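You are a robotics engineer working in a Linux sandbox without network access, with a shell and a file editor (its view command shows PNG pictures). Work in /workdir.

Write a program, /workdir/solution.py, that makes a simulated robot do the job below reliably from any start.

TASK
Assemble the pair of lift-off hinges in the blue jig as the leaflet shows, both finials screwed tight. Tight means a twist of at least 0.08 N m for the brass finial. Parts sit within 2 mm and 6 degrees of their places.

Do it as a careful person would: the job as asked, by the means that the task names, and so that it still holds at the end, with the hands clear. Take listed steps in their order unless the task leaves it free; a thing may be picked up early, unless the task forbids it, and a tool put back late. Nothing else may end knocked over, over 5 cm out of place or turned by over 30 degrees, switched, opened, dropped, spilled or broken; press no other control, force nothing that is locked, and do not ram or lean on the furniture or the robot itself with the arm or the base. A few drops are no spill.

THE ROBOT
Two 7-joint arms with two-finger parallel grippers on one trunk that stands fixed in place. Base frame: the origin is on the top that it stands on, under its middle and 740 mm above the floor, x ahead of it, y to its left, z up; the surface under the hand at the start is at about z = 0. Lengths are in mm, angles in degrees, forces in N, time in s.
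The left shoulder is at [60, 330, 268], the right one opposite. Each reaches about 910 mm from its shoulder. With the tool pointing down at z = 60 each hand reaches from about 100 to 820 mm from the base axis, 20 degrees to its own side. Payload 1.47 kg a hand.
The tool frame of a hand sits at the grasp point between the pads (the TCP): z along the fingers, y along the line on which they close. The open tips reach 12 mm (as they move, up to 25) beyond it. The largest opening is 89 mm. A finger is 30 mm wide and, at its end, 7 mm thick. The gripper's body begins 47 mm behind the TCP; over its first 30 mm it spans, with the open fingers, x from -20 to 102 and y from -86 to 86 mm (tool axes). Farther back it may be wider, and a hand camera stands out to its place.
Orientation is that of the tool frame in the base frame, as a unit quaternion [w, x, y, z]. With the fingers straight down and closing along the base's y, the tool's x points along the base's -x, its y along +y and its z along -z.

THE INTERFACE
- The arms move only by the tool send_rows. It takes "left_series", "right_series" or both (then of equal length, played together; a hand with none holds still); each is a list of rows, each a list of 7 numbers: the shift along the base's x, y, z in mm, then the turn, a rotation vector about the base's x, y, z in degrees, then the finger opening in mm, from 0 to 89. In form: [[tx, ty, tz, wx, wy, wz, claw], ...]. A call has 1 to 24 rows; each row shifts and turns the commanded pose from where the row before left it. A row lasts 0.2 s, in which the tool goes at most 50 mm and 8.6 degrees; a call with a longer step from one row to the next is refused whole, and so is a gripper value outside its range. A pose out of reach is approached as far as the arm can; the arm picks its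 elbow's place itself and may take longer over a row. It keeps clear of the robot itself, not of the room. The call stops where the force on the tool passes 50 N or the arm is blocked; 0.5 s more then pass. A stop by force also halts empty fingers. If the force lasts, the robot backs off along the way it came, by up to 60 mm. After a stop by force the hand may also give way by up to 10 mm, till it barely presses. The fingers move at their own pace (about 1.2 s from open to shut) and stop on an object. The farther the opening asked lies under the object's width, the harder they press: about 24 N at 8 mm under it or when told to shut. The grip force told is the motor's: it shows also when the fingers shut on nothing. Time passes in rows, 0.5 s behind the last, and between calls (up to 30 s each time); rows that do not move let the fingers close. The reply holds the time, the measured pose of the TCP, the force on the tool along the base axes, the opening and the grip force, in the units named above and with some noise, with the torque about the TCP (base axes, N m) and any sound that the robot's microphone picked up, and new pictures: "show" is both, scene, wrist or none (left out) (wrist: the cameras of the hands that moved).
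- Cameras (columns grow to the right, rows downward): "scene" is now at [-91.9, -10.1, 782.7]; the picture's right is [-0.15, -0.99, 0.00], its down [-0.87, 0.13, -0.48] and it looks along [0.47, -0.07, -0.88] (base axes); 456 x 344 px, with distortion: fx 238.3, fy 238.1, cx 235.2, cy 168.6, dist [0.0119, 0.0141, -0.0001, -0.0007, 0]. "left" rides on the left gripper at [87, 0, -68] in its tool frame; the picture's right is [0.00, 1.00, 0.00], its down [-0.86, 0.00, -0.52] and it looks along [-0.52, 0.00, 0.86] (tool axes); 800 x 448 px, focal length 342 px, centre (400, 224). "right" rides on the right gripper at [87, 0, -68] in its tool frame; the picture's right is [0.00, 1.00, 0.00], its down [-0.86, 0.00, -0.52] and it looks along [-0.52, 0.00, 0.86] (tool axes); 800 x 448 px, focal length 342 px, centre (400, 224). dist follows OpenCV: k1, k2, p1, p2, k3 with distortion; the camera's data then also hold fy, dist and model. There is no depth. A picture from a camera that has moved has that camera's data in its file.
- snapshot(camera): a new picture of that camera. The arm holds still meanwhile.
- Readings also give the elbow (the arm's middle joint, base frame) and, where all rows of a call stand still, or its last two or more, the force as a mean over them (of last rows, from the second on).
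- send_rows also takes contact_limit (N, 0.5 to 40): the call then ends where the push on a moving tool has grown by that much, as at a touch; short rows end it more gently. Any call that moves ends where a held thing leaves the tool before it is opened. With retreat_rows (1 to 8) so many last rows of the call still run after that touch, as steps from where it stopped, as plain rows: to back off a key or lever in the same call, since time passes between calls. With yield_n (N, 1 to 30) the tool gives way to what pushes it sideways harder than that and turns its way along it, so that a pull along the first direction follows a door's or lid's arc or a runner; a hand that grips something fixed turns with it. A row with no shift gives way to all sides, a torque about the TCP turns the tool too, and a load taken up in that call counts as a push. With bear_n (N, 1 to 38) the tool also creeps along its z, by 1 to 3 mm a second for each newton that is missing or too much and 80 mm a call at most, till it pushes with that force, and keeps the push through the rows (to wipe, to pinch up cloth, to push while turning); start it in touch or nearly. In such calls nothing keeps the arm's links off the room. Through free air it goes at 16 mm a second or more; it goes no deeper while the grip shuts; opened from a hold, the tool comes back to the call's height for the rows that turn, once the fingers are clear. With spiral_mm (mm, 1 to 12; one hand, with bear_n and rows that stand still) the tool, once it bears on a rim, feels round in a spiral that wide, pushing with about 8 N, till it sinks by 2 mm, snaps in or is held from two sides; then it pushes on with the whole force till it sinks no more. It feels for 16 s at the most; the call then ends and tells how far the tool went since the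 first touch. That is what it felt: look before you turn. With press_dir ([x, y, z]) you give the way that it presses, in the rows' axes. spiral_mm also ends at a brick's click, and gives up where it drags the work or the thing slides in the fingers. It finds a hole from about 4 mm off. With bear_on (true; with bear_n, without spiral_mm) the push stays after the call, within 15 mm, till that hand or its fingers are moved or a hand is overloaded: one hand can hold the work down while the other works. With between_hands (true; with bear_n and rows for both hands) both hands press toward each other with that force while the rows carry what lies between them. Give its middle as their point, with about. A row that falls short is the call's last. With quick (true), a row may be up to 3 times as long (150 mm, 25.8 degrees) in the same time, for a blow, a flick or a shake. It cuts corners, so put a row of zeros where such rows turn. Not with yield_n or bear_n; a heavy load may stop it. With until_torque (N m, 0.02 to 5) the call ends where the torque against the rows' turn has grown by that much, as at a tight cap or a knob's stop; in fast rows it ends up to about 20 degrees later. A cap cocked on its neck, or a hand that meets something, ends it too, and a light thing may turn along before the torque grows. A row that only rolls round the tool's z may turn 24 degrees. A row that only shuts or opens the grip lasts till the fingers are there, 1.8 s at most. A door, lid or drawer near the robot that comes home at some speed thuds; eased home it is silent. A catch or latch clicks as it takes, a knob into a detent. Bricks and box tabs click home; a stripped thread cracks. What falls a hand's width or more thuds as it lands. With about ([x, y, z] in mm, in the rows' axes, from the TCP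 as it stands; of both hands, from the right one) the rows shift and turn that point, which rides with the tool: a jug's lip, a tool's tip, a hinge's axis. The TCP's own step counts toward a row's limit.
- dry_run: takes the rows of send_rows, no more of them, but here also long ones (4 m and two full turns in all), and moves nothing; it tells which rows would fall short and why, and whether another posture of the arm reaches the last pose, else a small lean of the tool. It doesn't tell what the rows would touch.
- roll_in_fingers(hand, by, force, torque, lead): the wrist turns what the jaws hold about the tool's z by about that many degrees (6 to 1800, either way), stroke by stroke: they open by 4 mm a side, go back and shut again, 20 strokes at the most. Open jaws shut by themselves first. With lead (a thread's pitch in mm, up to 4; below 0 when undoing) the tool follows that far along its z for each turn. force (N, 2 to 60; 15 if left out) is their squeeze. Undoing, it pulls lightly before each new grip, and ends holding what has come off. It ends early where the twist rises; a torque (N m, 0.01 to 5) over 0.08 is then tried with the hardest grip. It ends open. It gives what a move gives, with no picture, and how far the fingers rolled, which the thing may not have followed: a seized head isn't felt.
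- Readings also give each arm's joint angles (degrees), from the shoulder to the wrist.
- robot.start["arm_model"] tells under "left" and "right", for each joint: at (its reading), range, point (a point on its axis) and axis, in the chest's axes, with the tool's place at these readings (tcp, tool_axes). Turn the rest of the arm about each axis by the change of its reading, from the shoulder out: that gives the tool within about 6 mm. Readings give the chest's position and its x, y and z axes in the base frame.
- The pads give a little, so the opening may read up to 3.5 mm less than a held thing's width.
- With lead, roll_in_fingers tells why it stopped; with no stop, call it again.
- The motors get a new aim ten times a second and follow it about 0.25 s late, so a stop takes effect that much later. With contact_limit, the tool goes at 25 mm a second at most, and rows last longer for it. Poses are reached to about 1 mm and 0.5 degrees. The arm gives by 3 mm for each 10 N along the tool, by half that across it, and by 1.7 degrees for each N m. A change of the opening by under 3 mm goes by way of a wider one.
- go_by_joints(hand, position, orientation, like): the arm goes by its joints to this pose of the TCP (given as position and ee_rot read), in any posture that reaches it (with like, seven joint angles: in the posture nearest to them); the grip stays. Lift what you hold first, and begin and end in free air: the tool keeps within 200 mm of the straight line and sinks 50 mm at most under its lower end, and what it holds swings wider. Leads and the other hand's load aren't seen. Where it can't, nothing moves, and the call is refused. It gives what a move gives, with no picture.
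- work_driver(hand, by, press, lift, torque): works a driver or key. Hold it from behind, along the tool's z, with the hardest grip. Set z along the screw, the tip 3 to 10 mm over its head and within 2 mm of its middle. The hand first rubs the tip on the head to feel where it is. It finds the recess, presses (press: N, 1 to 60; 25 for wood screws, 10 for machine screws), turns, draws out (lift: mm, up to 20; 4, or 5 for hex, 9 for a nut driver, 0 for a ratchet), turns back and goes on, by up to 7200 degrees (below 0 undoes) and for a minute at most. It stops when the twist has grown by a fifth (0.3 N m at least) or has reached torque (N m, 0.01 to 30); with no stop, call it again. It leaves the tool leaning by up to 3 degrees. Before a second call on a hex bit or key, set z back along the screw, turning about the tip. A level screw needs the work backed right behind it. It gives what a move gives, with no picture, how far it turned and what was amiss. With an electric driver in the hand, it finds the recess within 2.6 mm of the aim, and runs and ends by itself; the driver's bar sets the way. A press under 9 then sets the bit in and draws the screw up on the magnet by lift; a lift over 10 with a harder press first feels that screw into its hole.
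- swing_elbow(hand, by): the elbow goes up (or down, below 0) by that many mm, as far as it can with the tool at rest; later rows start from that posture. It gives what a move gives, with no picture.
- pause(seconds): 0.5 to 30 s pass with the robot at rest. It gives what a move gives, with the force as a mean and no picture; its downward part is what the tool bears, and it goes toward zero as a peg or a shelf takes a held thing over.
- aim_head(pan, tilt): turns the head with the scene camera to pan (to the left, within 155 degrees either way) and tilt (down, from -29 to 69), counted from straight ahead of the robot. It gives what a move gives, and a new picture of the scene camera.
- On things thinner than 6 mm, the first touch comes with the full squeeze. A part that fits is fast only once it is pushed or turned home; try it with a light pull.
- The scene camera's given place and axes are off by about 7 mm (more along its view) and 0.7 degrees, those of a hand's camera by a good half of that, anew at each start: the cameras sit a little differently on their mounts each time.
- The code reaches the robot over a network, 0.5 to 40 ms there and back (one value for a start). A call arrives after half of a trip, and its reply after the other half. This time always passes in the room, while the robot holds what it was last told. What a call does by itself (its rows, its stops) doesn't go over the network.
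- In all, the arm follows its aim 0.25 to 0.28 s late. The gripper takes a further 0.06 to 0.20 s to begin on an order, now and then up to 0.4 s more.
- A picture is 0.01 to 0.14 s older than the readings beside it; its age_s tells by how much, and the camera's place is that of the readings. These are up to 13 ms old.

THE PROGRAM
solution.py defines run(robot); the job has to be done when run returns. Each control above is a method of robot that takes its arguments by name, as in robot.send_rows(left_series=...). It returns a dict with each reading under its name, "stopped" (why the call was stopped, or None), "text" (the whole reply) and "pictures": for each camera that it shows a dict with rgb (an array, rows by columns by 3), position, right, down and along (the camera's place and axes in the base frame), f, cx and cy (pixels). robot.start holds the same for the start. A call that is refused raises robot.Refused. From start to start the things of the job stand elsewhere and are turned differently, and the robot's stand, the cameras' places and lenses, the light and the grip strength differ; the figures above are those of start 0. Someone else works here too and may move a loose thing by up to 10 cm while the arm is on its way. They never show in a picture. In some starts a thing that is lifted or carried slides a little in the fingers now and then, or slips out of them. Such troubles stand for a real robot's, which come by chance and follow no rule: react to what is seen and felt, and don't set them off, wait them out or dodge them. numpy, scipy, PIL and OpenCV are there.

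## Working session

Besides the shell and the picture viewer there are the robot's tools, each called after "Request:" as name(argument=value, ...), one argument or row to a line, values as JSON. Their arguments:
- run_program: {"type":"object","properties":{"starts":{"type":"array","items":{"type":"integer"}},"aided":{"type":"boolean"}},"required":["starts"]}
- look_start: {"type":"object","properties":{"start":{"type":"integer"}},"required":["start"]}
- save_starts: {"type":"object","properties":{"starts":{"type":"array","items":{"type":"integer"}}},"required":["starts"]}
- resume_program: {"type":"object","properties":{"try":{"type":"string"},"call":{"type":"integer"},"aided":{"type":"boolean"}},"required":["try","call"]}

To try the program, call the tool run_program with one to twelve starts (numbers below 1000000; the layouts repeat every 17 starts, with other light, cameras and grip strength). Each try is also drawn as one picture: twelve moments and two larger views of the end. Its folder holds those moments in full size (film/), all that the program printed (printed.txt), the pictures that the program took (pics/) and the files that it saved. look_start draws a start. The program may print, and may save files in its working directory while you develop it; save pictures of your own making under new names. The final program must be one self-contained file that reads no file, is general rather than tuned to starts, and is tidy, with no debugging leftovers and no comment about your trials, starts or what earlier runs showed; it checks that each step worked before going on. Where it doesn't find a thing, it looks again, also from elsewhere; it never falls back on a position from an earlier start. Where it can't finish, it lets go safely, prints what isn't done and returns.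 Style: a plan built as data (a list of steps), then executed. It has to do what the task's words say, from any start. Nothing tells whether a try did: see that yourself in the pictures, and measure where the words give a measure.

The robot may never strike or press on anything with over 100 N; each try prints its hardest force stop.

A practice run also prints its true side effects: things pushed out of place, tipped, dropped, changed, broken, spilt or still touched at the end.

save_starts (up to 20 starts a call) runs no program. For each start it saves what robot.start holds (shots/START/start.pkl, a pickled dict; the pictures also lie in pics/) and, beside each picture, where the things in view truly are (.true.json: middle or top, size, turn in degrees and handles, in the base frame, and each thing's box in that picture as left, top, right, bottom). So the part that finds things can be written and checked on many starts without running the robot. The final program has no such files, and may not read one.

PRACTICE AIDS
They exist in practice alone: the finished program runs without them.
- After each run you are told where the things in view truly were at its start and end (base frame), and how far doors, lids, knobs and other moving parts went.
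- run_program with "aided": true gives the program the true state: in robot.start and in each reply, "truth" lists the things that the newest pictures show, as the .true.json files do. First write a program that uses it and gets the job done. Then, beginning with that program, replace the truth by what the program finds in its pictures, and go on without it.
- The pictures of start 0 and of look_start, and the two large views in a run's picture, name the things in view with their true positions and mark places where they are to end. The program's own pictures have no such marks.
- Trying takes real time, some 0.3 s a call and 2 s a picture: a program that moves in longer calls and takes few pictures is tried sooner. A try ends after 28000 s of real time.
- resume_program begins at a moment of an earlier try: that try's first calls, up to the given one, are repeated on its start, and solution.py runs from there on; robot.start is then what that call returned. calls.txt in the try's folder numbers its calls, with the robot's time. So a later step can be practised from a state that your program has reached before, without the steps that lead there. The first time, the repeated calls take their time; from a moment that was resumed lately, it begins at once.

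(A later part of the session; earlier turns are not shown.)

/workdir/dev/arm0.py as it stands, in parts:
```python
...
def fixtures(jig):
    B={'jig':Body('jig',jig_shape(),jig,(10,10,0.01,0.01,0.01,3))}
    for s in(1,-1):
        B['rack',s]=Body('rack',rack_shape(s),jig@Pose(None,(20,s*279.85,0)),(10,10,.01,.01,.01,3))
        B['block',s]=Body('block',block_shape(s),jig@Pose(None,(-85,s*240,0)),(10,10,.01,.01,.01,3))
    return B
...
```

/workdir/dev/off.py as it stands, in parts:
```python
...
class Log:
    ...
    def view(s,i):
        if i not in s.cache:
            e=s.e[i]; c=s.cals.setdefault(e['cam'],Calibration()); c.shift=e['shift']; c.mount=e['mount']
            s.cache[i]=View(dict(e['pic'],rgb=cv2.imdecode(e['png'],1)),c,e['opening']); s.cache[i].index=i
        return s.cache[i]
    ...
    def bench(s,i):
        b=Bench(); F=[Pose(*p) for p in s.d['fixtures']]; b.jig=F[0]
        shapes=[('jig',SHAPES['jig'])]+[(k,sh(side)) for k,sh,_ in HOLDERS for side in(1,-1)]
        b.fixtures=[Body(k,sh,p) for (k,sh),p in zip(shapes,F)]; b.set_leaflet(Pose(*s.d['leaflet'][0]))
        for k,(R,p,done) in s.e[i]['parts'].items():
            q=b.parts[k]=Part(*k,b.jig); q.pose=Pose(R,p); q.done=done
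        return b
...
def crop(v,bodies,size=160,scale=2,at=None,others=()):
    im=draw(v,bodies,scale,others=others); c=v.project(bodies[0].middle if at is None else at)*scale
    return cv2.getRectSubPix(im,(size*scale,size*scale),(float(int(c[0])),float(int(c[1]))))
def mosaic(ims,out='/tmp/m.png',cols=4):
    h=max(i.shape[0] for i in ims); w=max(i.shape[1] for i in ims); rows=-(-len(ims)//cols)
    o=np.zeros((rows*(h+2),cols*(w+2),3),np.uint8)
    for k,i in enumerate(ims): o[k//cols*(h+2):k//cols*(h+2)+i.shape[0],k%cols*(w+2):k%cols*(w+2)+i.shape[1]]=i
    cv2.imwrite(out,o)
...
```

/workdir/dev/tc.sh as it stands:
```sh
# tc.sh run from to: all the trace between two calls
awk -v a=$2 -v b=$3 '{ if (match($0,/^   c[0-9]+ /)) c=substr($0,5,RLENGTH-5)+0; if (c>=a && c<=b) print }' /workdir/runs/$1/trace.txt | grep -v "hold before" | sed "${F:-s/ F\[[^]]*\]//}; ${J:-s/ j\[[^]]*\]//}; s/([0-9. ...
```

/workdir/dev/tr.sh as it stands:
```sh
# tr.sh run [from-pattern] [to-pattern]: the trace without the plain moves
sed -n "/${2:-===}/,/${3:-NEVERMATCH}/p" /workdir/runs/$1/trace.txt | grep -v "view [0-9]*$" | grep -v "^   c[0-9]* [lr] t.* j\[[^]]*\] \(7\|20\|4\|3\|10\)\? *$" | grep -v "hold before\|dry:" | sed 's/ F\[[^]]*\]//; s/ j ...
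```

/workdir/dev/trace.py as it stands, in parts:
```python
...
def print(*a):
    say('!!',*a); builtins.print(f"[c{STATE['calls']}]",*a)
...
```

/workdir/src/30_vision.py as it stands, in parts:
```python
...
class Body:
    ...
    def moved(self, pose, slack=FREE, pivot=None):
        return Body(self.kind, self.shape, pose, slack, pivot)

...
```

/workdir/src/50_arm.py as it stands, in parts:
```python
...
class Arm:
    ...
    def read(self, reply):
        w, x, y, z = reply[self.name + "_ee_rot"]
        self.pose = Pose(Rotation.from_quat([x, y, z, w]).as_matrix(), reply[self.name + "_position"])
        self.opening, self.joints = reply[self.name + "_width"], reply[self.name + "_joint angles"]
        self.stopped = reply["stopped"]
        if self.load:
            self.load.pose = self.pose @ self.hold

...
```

Request:
run_program(
  starts=[73,69],
)

```text
start 73: the program ran to its end; ended at 509 s after 368 calls; force stops 0; side effects: none; picture: runs/032_start73/film.png
truly, at the start (base frame, mm): frame leaf middle [350.0, 169.0, 58.0], turned 90.0 degrees; steel pivot pin middle [245.0, 125.0, 46.0], turned -90.0 degrees; door leaf middle [215.0, 285.0, 5.0], turned -58.0 degrees; frame leaf middle [350.0, -309.0, 58.0], turned -90.0 degrees; steel pivot pin middle [245.0, -265.0, 46.0], turned -90.0 degrees; brass bearing ring middle [252.0, -345.0, 27.0], turned -107.0 degrees; door leaf middle [177.0, -425.0, 5.0], turned 137.0 degrees; brass finial middle [270.0, -65.0, 13.0], turned 163.0 degrees; brass finial middle [401.0, -329.0, 13.0], turned 118.0 degrees; leaflet middle [527.0, -65.0, 133.0], turned -99.0 degrees; guide pillar middle [185.0, -770.0, 54.0], turned -90.0 degrees; guide pillar middle [185.0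, -830.0, 54.0], turned -90.0 degrees; hole punch middle [135.0, -770.0, 29.0], turned -90.0 degrees; hole punch middle [135.0, -820.0, 29.0], turned -90.0 degrees; black thumb screw middle [83.0, -785.0, 28.0], turned -90.0 degrees; hole punch middle [135.0, -870.0, 29.0], turned -90.0 degrees
truly, at the end (base frame, mm): frame leaf middle [180.0, 5.0, 50.0], turned 120.0 degrees; steel pivot pin middle [241.0, 123.0, 46.0], turned -102.0 degrees; brass bearing ring middle [252.0, 201.0, 27.0], turned -98.0 degrees; door leaf middle [215.0, 285.0, 5.0], turned -58.0 degrees; frame leaf middle [330.0, -157.0, 60.0], turned -90.0 degrees; steel pivot pin middle [245.0, -265.0, 46.0], turned -90.0 degrees; door leaf middle [177.0, -425.0, 5.0], turned 137.0 degrees; brass finial middle [270.0, -65.0, 13.0], turned 163.0 degrees; brass finial middle [401.0, -329.0, 13.0], turned 118.0 degrees; grooved roller middle [310.0, 460.0, 9.0], turned -90.0 degrees; grooved roller middle [242.0, 495.0, 9.0], turned -90.0 degrees; grooved roller middle [310.0, 530.0, 9.0], turned -90.0 degrees; black bridge plate middle [400.0, 520.0, 21.0], turned -90.0 degrees; grooved roller middle [242.0, 565.0, 9.0], turned -90.0 degrees; grooved roller middle [310.0, 600.0, 9.0], turned -90.0 degrees; guide pillar middle [185.0, -770.0, 54.0], turned -90.0 degrees
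[c131] seat: the left pin has slipped out of the left hand
[c147] seat: the left pin is not where it was
[c239] seat: no arm finds a way there
[c242] seat: no arm finds a way there
[c242] seat: no arm finds a way there
[c281] seat: no arm finds a way there
[c284] seat: no arm finds a way there
[c284] seat: no arm finds a way there
[c324] seat: no arm finds a way there
[c326] seat: no arm finds a way there
[c326] seat: no arm finds a way there
[c365] seat: no arm finds a way there
[c368] seat: no arm finds a way there
[c368] seat: no arm finds a way there
[c368] Not done: seat left pin, seat right pin, seat left ring, seat right ring, seat left door leaf, seat right door leaf, screw left finial, screw right finial, check left finial, check right finial
calls 368 pictures 94 real 405 cpu 116

start 69: the program ran to its end; ended at 1383 s after 851 calls; force stops 0; side effects: none; picture: runs/032_start69/film.png
truly, at the start (base frame, mm): frame leaf middle [300.0, 219.0, 58.0], turned 90.0 degrees; door leaf middle [368.0, 160.0, 5.0], turned 28.0 degrees; frame leaf middle [300.0, -259.0, 58.0], turned -90.0 degrees; door leaf middle [364.0, -393.0, 8.0], turned 58.0 degrees; brass finial middle [259.0, 332.0, 8.0], turned -92.0 degrees; brass finial middle [385.0, -366.0, 13.0], turned -16.0 degrees; leaflet middle [545.0, -12.0, 133.0], turned -85.0 degrees; grooved roller middle [260.0, 510.0, 9.0], turned -90.0 degrees; black bridge plate middle [350.0, 570.0, 21.0], turned -90.0 degrees; grooved roller middle [260.0, 580.0, 9.0], turned -90.0 degrees
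truly, at the end (base frame, mm): frame leaf middle [130.0, -96.0, 50.0], turned 120.0 degrees; steel pivot pin middle [280.0, 43.0, 48.0], turned -136.0 degrees; brass bearing ring middle [206.0, 278.0, 27.0], turned 148.0 degrees; door leaf middle [368.0, 160.0, 5.0], turned 28.0 degrees; frame leaf middle [280.0, -107.0, 60.0], turned -90.0 degrees; door leaf middle [430.0, -420.0, 5.0], turned -1.0 degrees; grooved roller middle [260.0, 510.0, 9.0], turned -90.0 degrees; black bridge plate middle [350.0, 570.0, 21.0], turned -90.0 degrees; grooved roller middle [260.0, 580.0, 9.0], turned -90.0 degrees; grooved roller middle [192.0, 615.0, 9.0], turned -90.0 degrees; grooved roller middle [260.0, 650.0, 9.0], turned -90.0 degrees; guide pillar middle [135.0, -720.0, 54.0], turned -90.0 degrees; hole punch middle [85.0, -720.0, 29.0], turned -90.0 degrees; guide pillar middle [135.0, -780.0, 54.0], turned -90.0 degrees
[c241] seat: the left pin is not in its place
[c310] seat: no arm finds a way there
[c367] seat: no arm finds a way there
[c387] seat: the left pin is not where it was
[c470] seat: no arm finds a way there
[c532] seat: no arm finds a way there
[c548] seat: the left pin is not where it was
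[c576] seat: the left pin is not where it was
[c621] seat: no arm finds a way there
[c808] seat: no arm finds a way there
[c809] seat: no arm finds a way there
[c851] seat: no arm finds a way there
[c851] seat: no arm finds a way there
[c851] seat: no arm finds a way there
[c851] Not done: seat left pin, seat right pin, seat left ring, seat right ring, seat left door leaf, seat right door leaf, screw left finial, screw right finial, check left finial, check right finial
calls 851 pictures 196 real 1297 cpu 572
```

```bash
cd /workdir; sh dev/tr.sh 032_start73 "@@@ left" | grep -v "w8[89]" | head -70; echo; sh dev/tr.sh 032_start69 "@@@ left" | grep "hinge\|!!\|short\|drift" | head
```

```text
@@@ left at frame leaf mid [179.6 5.6 51.6] tilt 0.2 az -56 sup 0.00 merit 0.00
- take
 approach left use 0 cost 0.0 open 25 stroke None room 8.0 
 judge [25] pin mid [245. 125.5 46.1] tilt 0.1 az -63 sup 0.71 merit 0.49 moved [0.3 0.4 0. ]
 c127 l t178.7 n4 p[245.1 125.2 88. ] y135 l0 e[ 0.1 -0.2 0.2] w24.6 6 
 clasp left use 0 cost 0.00 hold [ 0. 0. 79.8] r[ -0. 180. 0.]
 hold after [-2.3 -0. 79.8] r[ -0. 179.8 -0. ] [26] sup 0.61 mid [243.7 126.8 46.1] tilt 0.1 
 lost: opening 0.0 of 8.0 
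!! seat: the left pin has slipped out of the left hand
=== seat ['left pin'] #1 c131 real 136
- find left pin
 judge [29, 28, 27] pin mid [243.5 126.7 10.1] tilt 0.1 az -160 sup 0.21 merit 0.15 moved [-0.2 -0.2 0.1]
 judge [27, 28, 29] pin mid [243.4 124.8 46.2] tilt 0.2 az -10 sup 0.15 merit 0.08 moved [-1.1 -0. 0.2]
 spot [153. 7. 36.] [27, 29] pin mid [166. 12.8 66.5] tilt 127.7 az -38 sup 0.18 merit 0.18
 spot [366. 21. 9.] [28, 29] pin mid [342.2 11. 13.9] tilt 90.0 az 117 sup 0.20 merit 0.03
 spot [323. 62. 44.] [28, 29] pin mid [338.6 64.6 30. ] tilt 134.1 az 11 sup 0.22 merit 0.10
 spot [360. 70. 13.] [29, 28] pin mid [358.8 52.1 13.9] tilt 90.0 az -62 sup 0.15 merit 0.07
 spot [166. 24. 76.] [27, 29] pin mid [195.7 17.5 71. ] tilt 113.4 az -22 sup 0.17 merit 0.16
 spot [316. 238. 97.] [28] pin mid [301.3 233.2 101.3] tilt 82.9 az -25 sup 0.51 merit 0.49
 spot [150. 179. 107.] [29, 28] pin mid [149.6 181. 106.6] tilt 59.9 az -73 sup 0.48 merit 0.44
 spot [250. 164. 117.] [29, 27, 28] pin mid [268.5 197.7 141.2] tilt 118.5 az -96 sup 0.16 merit 0.15
 recognise True pin mid [301.3 233.2 101.3] tilt 82.9 az -25 
- take
 approach left use 1 cost 0.0 open 25 stroke None room 8.0 
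 judge [30] pin mid [299.9 233.5 101.3] tilt 82.9 az -26 sup 0.13 merit 0.07 moved [-1.4 0.3 0. ]
!! seat: the left pin is not where it was
=== seat ['left pin'] #2 c147 real 155
 judge [33, 36, 32, 34, 31] ring mid [251.5 200.9 27.5] tilt 0.0 az 37 sup 0.72 merit 0.66 moved [-0. 0. 0.6]
 spot [252. 201. 27.] [33, 36, 32, 34, 31] ring mid [251.4 201. 26.9] tilt 0.0 az 58 sup 0.72 merit 0.65
 recognise True ring mid [251.5 200.9 27.5] tilt 0.0 az 37 
 judge [39, 42, 38, 37, 40] ring mid [ 251.6 -345.2 26.7] tilt 0.0 az 73 sup 0.89 merit 0.69 moved [-0.1 0.1 -0.2]
 spot [ 252. -346. 28.] [39, 42, 38, 37, 40] ring mid [ 251.6 -345.2 26.9] tilt 0.0 az 69 sup 0.89 merit 0.69
 recognise True ring mid [ 251.6 -345.2 26.7] tilt 0.0 az 73 
 judge [36, 33, 32, 31, 34] door leaf mid [214.5 285.3 6.6] tilt 89.5 az -148 sup 0.78 merit 0.78 moved [0.1 0. 0.8]
 spot [212. 274. 18.] [36, 33, 32, 31, 34] door leaf mid [214.5 285.3 6.6] tilt 89.6 az -148 sup 0.78 merit 0.78
 recognise True door leaf mid [214.5 285.3 6.6] tilt 89.5 az -148 
 judge [42, 39, 38, 37, 40] door leaf mid [ 176.8 -424.9 5.5] tilt 90.2 az 47 sup 0.76 merit 0.74 moved [-0.1 0.1 -0.1]
 spot [ 185. -412. 18.] [42, 39, 38, 37, 40] door leaf mid [ 176.8 -424.9 5.5] tilt 90.2 az 47 sup 0.75 merit 0.74
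 recognise True door leaf mid [ 176.8 -424.9 5.5] tilt 90.2 az 47 
 judge [35, 41, 34, 40] finial mid [270.2 -64.7 13. ] tilt 0.1 az -17 sup 0.74 merit 0.64 moved [ 0. -0. -0.2]
 spot [270. -65. 13.] [35, 41, 34, 40] finial mid [270.2 -64.7 13.2] tilt 0.0 az -20 sup 0.73 merit 0.63
 recognise True finial mid [270.2 -64.7 13. ] tilt 0.1 az -17 
 judge [39, 42, 38, 40, 37] finial mid [ 401.2 -328.5 13.1] tilt 0.2 az 167 sup 0.79 merit 0.72 moved [ 0.1 0.1 -0.1]
 spot [ 401. -328. 13.] [39, 42, 38, 40, 37] finial mid [ 401.1 -328.5 13.2] tilt 0.0 az 171 sup 0.78 merit 0.72
 recognise True finial mid [ 401.2 -328.5 13.1] tilt 0.2 az 167 
- find left pin
 judge [44, 45, 43] pin mid [301.6 232.7 101.1] tilt 82.9 az -25 sup 0.08 merit 0.04 moved [ 0.3 -0.6 -0.2]
 spot [307. 109. 47.] [44] pin mid [311.8 110.2 49.6] tilt 124.2 az -87 sup 0.63 merit 0.42
 spot [221. 117. 104.] [43, 44] pin mid [229.7 117.3 138.4] tilt 39.5 az 132 sup 0.31 merit 0.29
 spot [382. 355. 104.] [43, 45] pin mid [365.1 359.1 111.5] tilt 7.3 az 169 sup 0.29 merit 0.26
 spot [287. 338. 112.] [45] pin mid [287.5 341.2 117.6] tilt 169.2 az 31 sup 0.42 merit 0.41
 spot [327. 345. 116.] [43, 45] pin mid [327.2 344.5 110.3] tilt 108.5 az -79 sup 0.30 merit 0.25
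 recognise False pin mid [301.3 233.2 101.3] tilt 82.9 az -25 
 spot [399. 394. 46.] [48, 46] pin mid [391.9 405.3 50. ] tilt 126.1 az -12 sup 0.16 merit 0.15
 spot [292. -37. 3.] [47, 50, 56, 51, 49] pin mid [307.1 -44.4 31.9] tilt 90.0 az 55 sup 0.15 merit 0.09
 spot [189. -14. 41.] [48, 50, 56, 49, 55] pin mid [184.2 -9.5 54.9] tilt 153.1 az -60 sup 0.34 merit 0.27
 spot [383. 385. 91.] [48, 46, 49] pin mid [375.3 393.9 106.9] tilt 120.9 az -44 sup 0.15 merit 0.15
 spot [ 58. -207. 119.] [56, 49] pin mid [ 62.6 -228.6 138. ] tilt 94.5 az 95 sup 0.45 merit 0.43
 spot [176. 11. 91.] [50, 49, 56, 55] pin mid [171.3 5.1 89.8] tilt 36.6 az -22 sup 0.26 merit 0.19
 spot [ 43. -51. 121.] [50] pin mid [ 48.5 -43.8 125.9] tilt 63.1 az 55 sup 0.59 merit 0.54
 recognise True pin mid [ 48.5 -43.8 125.9] tilt 63.1 az 55 
!! seat: no arm finds a way there
=== seat ['left pin'] #3 c239 real 253
- find left pin
!! seat: no arm finds a way there
=== seat ['left pin'] #4 c242 real 259
- find left pin
!! seat: no arm finds a way there
=== seat ['left pin'] #5 c242 real 260
 judge [60, 63, 59, 61, 58] ring mid [251.5 201. 27.5] tilt 0.0 az -35 sup 0.74 merit 0.67 moved [0. 0.1 0. ]

 drift pin 40 39 0.12
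 hinge aside [ 0. -0.2 0. ] [0.41] 
 drift pin 41 40 0.04
 short -1.2 off [-0.5 -0.2 -1.2] 
 hinge aside [ 0. -0.2 0. ] [0.27] 
 hinge aside [ 0. -0.2 0. ] [0.28] 
!! seat: the left pin is not in its place
!! seat: no arm finds a way there
!! seat: no arm finds a way there
!! seat: the left pin is not where it was
```

```bash
cd /workdir; cat > /tmp/a.py <<'E'
import sys; sys.path.insert(0,'/workdir/dev')
from off import *
L=Log('032_start73')
ims=[]
for i in (25,26,27,28,29,31,33,44):
    v=L.view(i); b=L.bench(i); p=b.parts['pin',1]
    ims.append(crop(v,[p.moved(p.store),b.fixtures[3]],200,2))
mosaic(ims)
E
python3 /tmp/a.py; F='s/xx//' sh dev/tc.sh 032_start73 127 133
```

```text
c127 l n4 p[245.1 125.2 88. ] y135 l0 e[ 0.1 -0.2 0.2] F[0.3, 0.1, -0.2] w24.6 6 
clasp left use 0 cost 0.00 hold [ 0. 0. 79.8] r[ -0. 180. 0.]
c128 l n1 p[245.2 125.3 87.9] y135 l0 e[ 0.2 -0.1 0.1] F[0.7, -0.5, -0.1] w8.0 
c129 view 26
hold after [-2.3 -0. 79.8] r[ -0. 179.8 -0. ] [26] sup 0.61 mid [243.7 126.8 46.1] tilt 0.1 
c131 l n1 p[245.4 125.5 122.8] y135 l0 e[ 0.4 0.1 -0. ] F[0, 0.2, -0.4] w28.0 
lost: opening 0.0 of 8.0 
c131 l n7 p[245.4 125.5 122.8] y135 l0 e[ 0.4 0.1 -0. ] F[0, 0.2, -0.4] w28.0 20 
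!! seat: the left pin has slipped out of the left hand
=== seat ['left pin'] #1 c131 real 136
- find left pin
c132 l n2 p[245.3 125.8 155.2] y135 l0 e[0.3 0.4 0.6] F[0.5, -0.4, 0.3] w28.0 
c133 l n1 p[245.4 125.8 155. ] y135 l0 e[0.4 0.4 0.4] F[-0.3, 0.4, -0.1] w88.8 
```

View /tmp/m.png

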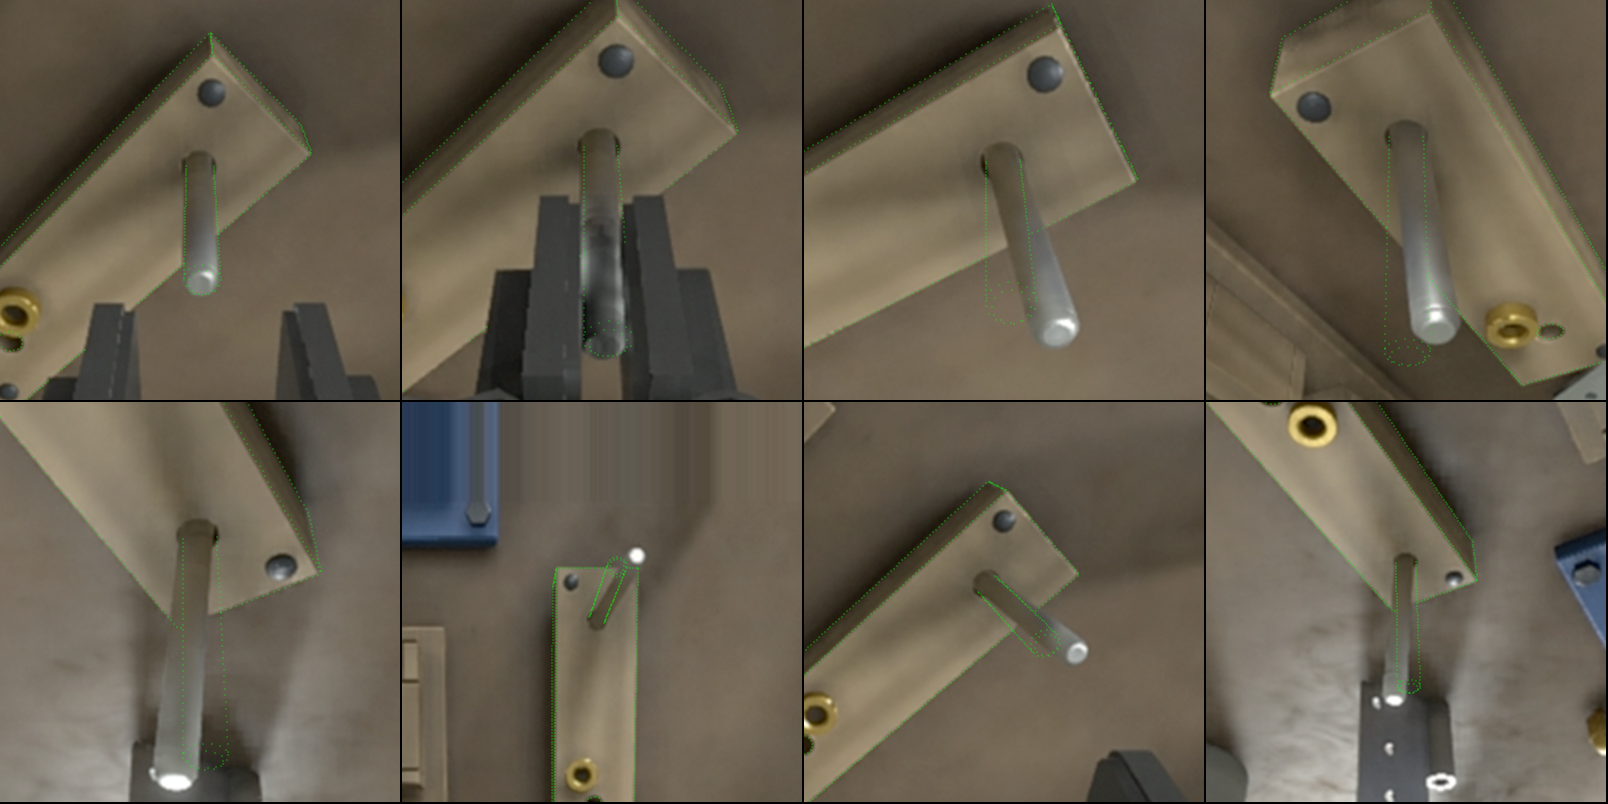

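```bash
cd /workdir; cat > /tmp/b.py <<'E'
import re,glob,collections,numpy as np
np.set_printoptions(suppress=True,precision=1,linewidth=200)
R=collections.defaultdict(list)
for f in sorted(glob.glob('/workdir/runs/0[23]*/trace.txt')):
    run=f.split('/')[-2]
    if int(run[:3])<27: continue
    L=open(f).read().split('\n'); kind=None; seq=None
    for i,l in enumerate(L):
        m=re.match(r"=== (seat|screw) \['(left|right) (.*?)'",l)
        if m: kind=m[3]
        if l.startswith('- hand_over') or l.startswith('!!'): seq=None; ho=l.startswith('- hand')
        if l.startswith('- take'): ho=False
        if l.startswith('  clasp') and 'use 0' in l and not ho: seq=[]
        if l.startswith('  hold before') and seq==[]: seq.append(float(re.search(r'\[\s*(\S+)',l)[1]))
        if l.startswith('  hold after') and seq:
            seq.append(float(re.search(r'\[\s*(\S+)',l)[1])); two=bool(re.search(r'\[\d+, \d+\]',l))
        if l.startswith('  short') and seq:
            off=np.array(re.search(r'\[(.*)\]',l)[1].split(),float)
            R[kind].append((run,np.array(seq[1:])-seq[0],two,float(l.split()[1]))); seq=None
for k,v in R.items():
    a=np.array([x[1][0] for x in v]); b=np.array([x[1][1] for x in v if not x[2]]); c=np.array([x[1][1] for x in v if x[2]])
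    q=[0,.05,.25,.5,.75,.95,1]
    print(k,len(v),'first',np.quantile(a,q),'second',np.quantile(b,q),'side',np.sort(c))
print([(x[0],x[1],x[3]) for x in R['pin'] if x[3]>5])
E
python3 /tmp/b.py
```

```text
frame leaf 101 first [-1.1 -0.6 -0.3 -0.1  0.1  0.4  0.9] second [-1.  -0.6 -0.1  0.1  0.3  0.5  1.9] side [-5.7 -4.7 -4.3 -3.6 -3.5 -3.5 -2.8 -2.2 -0.2  0.1]
pin 92 first [-3.3 -2.4 -1.1 -0.6 -0.2  1.   3.7] second [-2.7 -1.4 -0.8 -0.5 -0.3  0.5  0.8] side [-2.1 -1.2 -0.6 -0.5 -0.5 -0.4 -0.2 -0.2 -0.2 -0.1  0.2  0.4  0.5  0.9  1.1  2. ]
ring 95 first [-1.4 -0.7 -0.3 -0.1  0.1  0.4  0.6] second [-1.3 -0.9 -0.4 -0.1  0.1  0.6  0.9] side [-2.2 -0.8 -0.2  0.2  0.6  0.6  1.6]
finial 87 first [-1.2 -0.7 -0.4 -0.2  0.1  0.6  1.1] second [-1.6 -0.8 -0.6 -0.3  0.   0.4  0.7] side [-1.4 -1.3 -0.7 -0.1  0.2  0.2  0.3  0.3  0.8]
[('030_start64', array([ 0.3, -1.9]), 35.1)]
```

```bash
cd /workdir; ls; wc -l src/*.py; ls dev; cat src/10_geometry.py src/20_shapes.py
```

```text
dev
pics
runs
shots
solution.py
src
start0
   252 src/10_geometry.py
   108 src/20_shapes.py
   255 src/30_vision.py
   119 src/40_search.py
   168 src/50_arm.py
   243 src/55_grasps.py
   189 src/60_bench.py
   190 src/70_crew.py
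   491 src/80_job.py
  2015 total
arm0.py
base.py
cal1.py
common.py
crop.py
d1.py
d2.py
dims.py
e1.py
e10.py
e11.py
e12.py
e13.py
e2.py
e3.py
e4.py
e5.py
e6.py
e7.py
e8.py
e9.py
ed.py
f1.py
f2.py
f3.py
f4.py
f5.py
fake.py
g1.py
g2.py
g3.py
g4.py
g5.py
g6.py
g6.sh
g7.py
g8.py
h1.py
h2.py
h3.py
h4.py
h5.py
h6.py
lint.py
mk.sh
off.py
p1.py
p2.py
rect.py
s1.py
sfm.py
st1.py
st2.py
st3.py
st4.py
tc.sh
tr.sh
trace.py
w1.py
w2.py
w3.py
w4.py
w5.py
x1.py
x2.py
x3.py
zoom.py
"""Assembles the pair of lift-off hinges in their jig.

Every thing is found by fitting its shape to the pictures of the hands' cameras. PLAN, at the end, lists the steps;
each one checks its result, and is tried anew from what is then seen if something went wrong.
"""
import collections
import contextlib
import functools
import itertools
import math

import cv2
import numpy as np
from scipy.ndimage import distance_transform_edt
from scipy.spatial.transform import Rotation

X, Y, Z = np.eye(3)
HANDS, SIDES = ("left", "right"), (1, -1)
RANDOM = np.random.default_rng(0)


# ---------------------------------------------------------------- geometry

def vec(*values):
    return np.array(values, float)


def unit(v):
    v = np.asarray(v, float)
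    return v / np.maximum(np.linalg.norm(v, axis=-1, keepdims=True), 1e-9)


def norm(v):
    return float(np.linalg.norm(v))


def inside(points, lo, hi):
    return np.all((points > lo) & (points < hi), axis=1)


def turn(axis, degrees):
    return Rotation.from_rotvec(unit(axis) * math.radians(degrees)).as_matrix()


def from_rotvec(degrees):
    return Rotation.from_rotvec(np.radians(degrees)).as_matrix()


def to_rotvec(R):
    return np.degrees(Rotation.from_matrix(R).as_rotvec())


def angle_between(a, b):
    return math.degrees(math.acos(np.clip(unit(a) @ unit(b), -1, 1)))


def rotation_between(a, b):
    """The least rotation that takes the direction a to b."""
    return turn(np.cross(a, b) + 1e-9 * X, angle_between(a, b))


def axes_from(z, x):
    """The right-handed axes with this z, and with x as near to the given one as can be."""
    z = unit(z)
    y = np.cross(z, x)
    if norm(y) < 1e-6:
        y = np.cross(z, np.roll(z, 1) + vec(0.1, 0.2, 0.3))
    y = unit(y)
    return np.column_stack([np.cross(y, z), y, z])


class Pose:
    """A rigid placement: axes R and origin p."""

    def __init__(self, R=None, p=(0, 0, 0)):
        self.R = np.eye(3) if R is None else np.array(R, float)
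        self.p = np.array(p, float)

    def __matmul__(self, other):
        return Pose(self.R @ other.R, self.R @ other.p + self.p)

    def inv(self):
        R = np.linalg.inv(self.R)       # with the transpose, rounding errors would grow from fit to fit
        return Pose(R, -R @ self.p)

    def at(self, points):
        return np.asarray(points, float) @ self.R.T + self.p

    def local(self, points):
        return (np.asarray(points, float) - self.p) @ self.R

    def shifted(self, by):
        return Pose(self.R, self.p + by)

    def nudged(self, step):
        """Moved by three lengths and three angles in its own axes."""
        return self @ Pose(from_rotvec(step[3:]), step[:3])

    def step_to(self, other):
        between = self.inv() @ other
        return np.r_[between.p, to_rotvec(between.R)]

    def toward(self, other, share):
        spin = to_rotvec(other.R @ self.R.T)
        return Pose(from_rotvec(spin * share) @ self.R, self.p + (other.p - self.p) * share)


class Shape:
    """A rigid thing: the edges that pictures show of it, and the solids that it is made of."""

    def __init__(self, bore=0.0):
        self.lines, self.circles, self.rods, self.domes, self.boxes = [], [], [], [], []
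        self.bore = bore        # the radius of a hole along z that one can see through

    @property
    def spans(self):
        """The corners of a box round each solid."""
        return [*self.boxes, *(((-r, -r, z0), (r, r, z1)) for z0, z1, r in self.rods),
                *(((-r, -r, z - r), (r, r, z + r)) for z, r in self.domes)]

    def bounds(self):
        return np.min([lo for lo, _ in self.spans], axis=0), np.max([hi for _, hi in self.spans], axis=0)

    @property
    def middle(self):
        return np.mean(self.bounds, axis=0)

    def length(self):
        return np.ptp(self.bounds, axis=0).max()

    def skin(self):
        """300 points spread evenly over the surface, and for each its share of the area, along the normal."""
        lo, hi = self.bounds
        depth = norm(hi - lo) / 100
        points = np.random.default_rng(0).uniform(lo - depth, hi + depth, (200000, 3))
        gap = self.distance(points)
        outside = (gap > 0) & (gap < depth) & (np.hypot(points[:, 0], points[:, 1]) >= self.bore)
        points, gap = points[outside][:12000], gap[outside][:12000]
        normals = unit(np.stack([self.distance(points + 0.01 * axis) - gap for axis in (X, Y, Z)], -1))
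        points = points - normals * gap[:, None]
        keys, nearest, owner, chosen = np.c_[points, 3 * depth * normals], np.full(len(points), np.inf), 0, []
        for i in range(300):
            chosen.append(nearest.argmax())
            apart = ((keys - keys[chosen[-1]]) ** 2).sum(axis=1)
            owner, nearest = np.where(apart < nearest, i, owner), np.minimum(apart, nearest)
        areas = np.stack([np.bincount(owner, normals[:, axis], 300) for axis in range(3)], -1)
        return points[chosen], areas / len(points)

    def probes(self):
        """Points along the edges of the solids, for telling how near they come to other solids."""
        wire = Shape()
        for lo, hi in self.boxes:
            wire.box(lo, hi)
        for z0, z1, radius in self.rods:
            for z in np.linspace(z0, z1, 2 + int((z1 - z0) / max(radius, 8))):
                wire.circle((0, 0, z), radius)
        for (z, radius), axis in itertools.product(self.domes, (X, Y)):
            wire.circle((0, 0, z), radius, axis)
        spacing = np.clip(self.length / 20, 3, 6)
        return np.vstack([wire.outline(X, spacing)[0], *(end for line in wire.lines for end in line)])

    def loop(self, *corners):
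        self.lines += [(vec(*a), vec(*b)) for a, b in zip(corners, corners[1:] + corners[:1])]

    def box(self, a, b, edges="all"):
        lo, hi = np.minimum(a, b).astype(float), np.maximum(a, b).astype(float)
        self.boxes.append((lo, hi))
        ring = [(lo[0], lo[1]), (hi[0], lo[1]), (hi[0], hi[1]), (lo[0], hi[1])]
        if edges:
            self.loop(*[(x, y, hi[2]) for x, y in ring])
        if edges == "all":
            self.loop(*[(x, y, lo[2]) for x, y in ring])
            self.lines += [(vec(x, y, lo[2]), vec(x, y, hi[2])) for x, y in ring]

    def circle(self, centre, radius, axis=Z):
        self.circles.append((vec(*centre), radius, axes_from(axis, X)))

    def rod(self, z0, z1, radius, rims):
        """A cylinder round the shape's z axis; rims are the circles at both ends, as (radius, depth)."""
        sunk = max(depth for _, depth in rims)
        self.rods.append((z0 + sunk, z1 - sunk, radius))
        for rim, depth in rims:
            self.circle((0, 0, z0 + depth), rim)
            self.circle((0, 0, z1 - depth), rim)

    def outline(self, eye, spacing):
        """Points and tangents on all edges and silhouettes, as seen from eye (own axes)."""
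        lines = list(self.lines)
        reach = max(norm(eye[:2]), 1e-6)
        for z0, z1, radius in self.rods:
            spread = math.acos(min(radius / reach, 1.0))
            for side in (-spread, spread):
                a = math.atan2(eye[1], eye[0]) + side
                foot = vec(radius * math.cos(a), radius * math.sin(a), 0)
                lines.append((foot + z0 * Z, foot + z1 * Z))
        circles = list(self.circles)
        for z, radius in self.domes:
            sight = eye - z * Z
            near = radius / norm(sight)
            circles.append((z * Z + sight * near ** 2, radius * math.sqrt(1 - near ** 2), axes_from(sight, X)))
        points, tangents = [], []
        for a, b in lines:
            count = max(1, int(norm(b - a) / spacing + 0.37))
            points.append(a + np.outer((np.arange(count) + 0.5) / count, b - a))
            tangents.append(np.tile(unit(b - a), (count, 1)))
        for centre, radius, axes in circles:
            count = max(8, int(2 * math.pi * radius / spacing + 0.37))
            a = np.arange(count) * 2 * math.pi / count
            points.append(centre + radius * np.c_[np.cos(a), np.sin(a)] @ axes[:, :2].T)
            tangents.append(np.c_[-np.sin(a), np.cos(a)] @ axes[:, :2].T)
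        return np.vstack(points), np.vstack(tangents)

    def hides(self, points, eye, swell=-0.2):
        """Which points lie behind one of the solids, grown by swell, as seen from eye (own axes)."""
        sight = eye - points
        sight = np.where(np.abs(sight) < 1e-9, 1e-9, sight)
        hidden = np.zeros(len(points), bool)

        def slab(lo, hi, columns):
            a = (lo - swell - points[:, columns]) / sight[:, columns]
            b = (hi + swell - points[:, columns]) / sight[:, columns]
            return np.minimum(a, b).max(axis=1), np.maximum(a, b).min(axis=1)

        def round_span(offset, direction, radius):
            aa = (direction ** 2).sum(axis=1)
            middle = -(offset * direction).sum(axis=1) / aa
            half = np.sqrt(np.maximum(middle ** 2 - ((offset ** 2).sum(axis=1) - (radius + swell) ** 2) / aa, 0))
            return middle - half, middle + half

        spans = [slab(lo, hi, slice(0, 3)) for lo, hi in self.boxes]
        for z0, z1, radius in self.rods:
            (a, b), (c, d) = slab(z0, z1, slice(2, 3)), round_span(points[:, :2], sight[:, :2], radius)
            spans.append((np.maximum(a, c), np.minimum(b, d)))
        spans += [round_span(points - z * Z, sight, radius) for z, radius in self.domes]
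        for enter, leave in spans:
            hidden |= np.maximum(enter, 0) < np.minimum(leave, 1) - 1e-9
        return hidden

    def distance(self, points):
        """The signed distance of points (own axes) from the solids."""
        def boxed(q):
            return np.linalg.norm(np.maximum(q, 0), axis=-1) + np.minimum(q.max(axis=-1), 0)

        gaps = [boxed(np.maximum(lo - points, points - hi)) for lo, hi in self.boxes]
        radial, height = np.hypot(points[..., 0], points[..., 1]), points[..., 2]
        gaps += [boxed(np.stack([radial - r, np.maximum(z0 - height, height - z1)], -1)) for z0, z1, r in self.rods]
        gaps += [np.hypot(radial, height - z) - r for z, r in self.domes]
        return np.min(gaps, axis=0)


# ---------------------------------------------------------------- the things of the job (mm)
# The jig's axes: x across it, y along it to the left. A part's z is its axis as assembled,
# from its lower end; a leaf's x points from the knuckle to the plate.

BLOCK_TOP, STATION = 24.0, 66.0
KNUCKLE, LEAF_HEIGHT, RING_HEIGHT, PIN_LENGTH = 47.0, 100.0, 6.0, 76.0


def slotted_blocks(shape, side, floor, top, walls, slots, pockets):
    for spans, gap in ((slots, 4.2), (pockets, 10.2)):
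        for (y0, y1), half in itertools.product(spans, (1, -1)):
            shape.box((half * gap, side * y0, floor), (half * 17, side * y1, top), "top")
    for y0, y1 in walls:
        shape.box((-17, side * y0, floor), (17, side * y1, top), "top")


def jig_shape():
    shape = Shape()
    shape.box((-36, -149.9, 0.8), (36, 149.9, 9.3))
    for side in SIDES:
        slotted_blocks(shape, side, 9, 28, [(18.3, 23.8), (118.2, 123.6)],
                       [(25.5, 55.8), (76.2, 116.5)], [(57.5, 74.5)])
        for x in (-26, 26):
            shape.box((x - 6, side * 134, 9), (x + 6, side * 146, 16), None)
    return shape


def rack_shape(side):
    shape = Shape()
    shape.box((-27.8, -87.7, 0.8), (27.8, 87.7, 7.6))
    slotted_blocks(shape, side, 7, 36.5, [(-77.4, -71.9), (-9.9, -4.4), (18.4, 23.9), (75.8, 81.4)],
                   [(-51.7, -11.5), (25.6, 55.8)], [(-70.1, -53.3), (57.4, 74.2)])
    return shape


def block_shape(side):
    shape = Shape()
    shape.box((-20.1, -70.1, 0.8), (20.1, 70.1, BLOCK_TOP))
    shape.circle((0, side * 45, BLOCK_TOP), 4)
    return shape


def leaf_shape(knuckle_from, width, hole_columns):
    shape = Shape()
    shape.rod(knuckle_from, knuckle_from + KNUCKLE, 8, [(8, 0.5), (7.5, 0), (5.3, 0), (4.2, 1.1)])
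    shape.box((8.2, -1.5, 0), (width, 1.5, LEAF_HEIGHT))
    outer, inner = hole_columns
    for (x, z), y in itertools.product(((outer, 12), (inner, 37), (inner, 63), (outer, 88)), (1.5, -1.5)):
        shape.circle((x, y, z), 2, Y)
    return shape


def pin_shape():
    shape = Shape()
    shape.rod(0, PIN_LENGTH, 3.9, [(3.9, 0.9), (3, 0)])
    return shape


def ring_shape():
    shape = Shape(bore=4.5)
    shape.rod(0, RING_HEIGHT, 7.9, [(7.9, 0.1), (4.5, 0)])
    return shape


def finial_shape():
    shape = Shape()
    shape.rod(0, 6, 3.3, [(3, 0)])
    shape.rod(5, 19, 8.3, [(8.3, 0.8)])
    shape.domes.append((19, 7.5))
    return shape


def solid(boxes=(), rods=()):
    shape = Shape()
    shape.rods = list(rods)
    for a, b in boxes:
        shape.box(a, b)
    return shape


SHAPES = {"frame leaf": leaf_shape(0, 50, (38, 29)), "door leaf": leaf_shape(53, 40, (30, 22)),
          "pin": pin_shape(), "ring": ring_shape(), "finial": finial_shape(),
          "jig": jig_shape(), "leaflet": solid([((0, -210, 0), (1.5, 210, 297))])}
FIXTURES = ("jig", "rack", "block")
COLOURS = {"frame leaf": "steel", "door leaf": "steel", "pin": "steel", "ring": "brass", "finial": "brass",
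           "jig": "blue", "leaflet": "paper"}


def tip_reach(opening):
    """How far the finger tips stand beyond the TCP: the fingers swing on 55 mm links."""
    return math.sqrt(55 ** 2 - ((min(opening, 89) - 18) / 2) ** 2) - 30


@functools.lru_cache(maxsize=None)
def hand_shape(opening, whole=True):
    """The fingers with their links and, for the whole hand, its body, camera and wrist, in the tool's axes."""
    tip, half, boxes = tip_reach(opening), opening / 2, [((-20, -50, -80), (20, 50, -47))]
    for s in (1, -1):
        boxes += [((-15.5, s * half, tip - 40), (15.5, s * (half + 7), tip)),
                  ((-10, s * half, tip - 40), (10, s * (half + 13), tip - 14)),
                  ((-17, s * (half + 2), tip - 54), (17, s * (half + 20), tip - 36)),
                  ((-17, s * (half + 8), -75), (17, s * (half + 43), tip - 50))]
    if not whole:
        return solid(boxes)
    boxes += [((-40, -62, -150), (40, 62, -77)), ((-62, -35, -145), (-30, 35, -92)), ((40, -46, -105), (106, 46, -50))]
    return solid(boxes, [(-325, -150, 55)])
```

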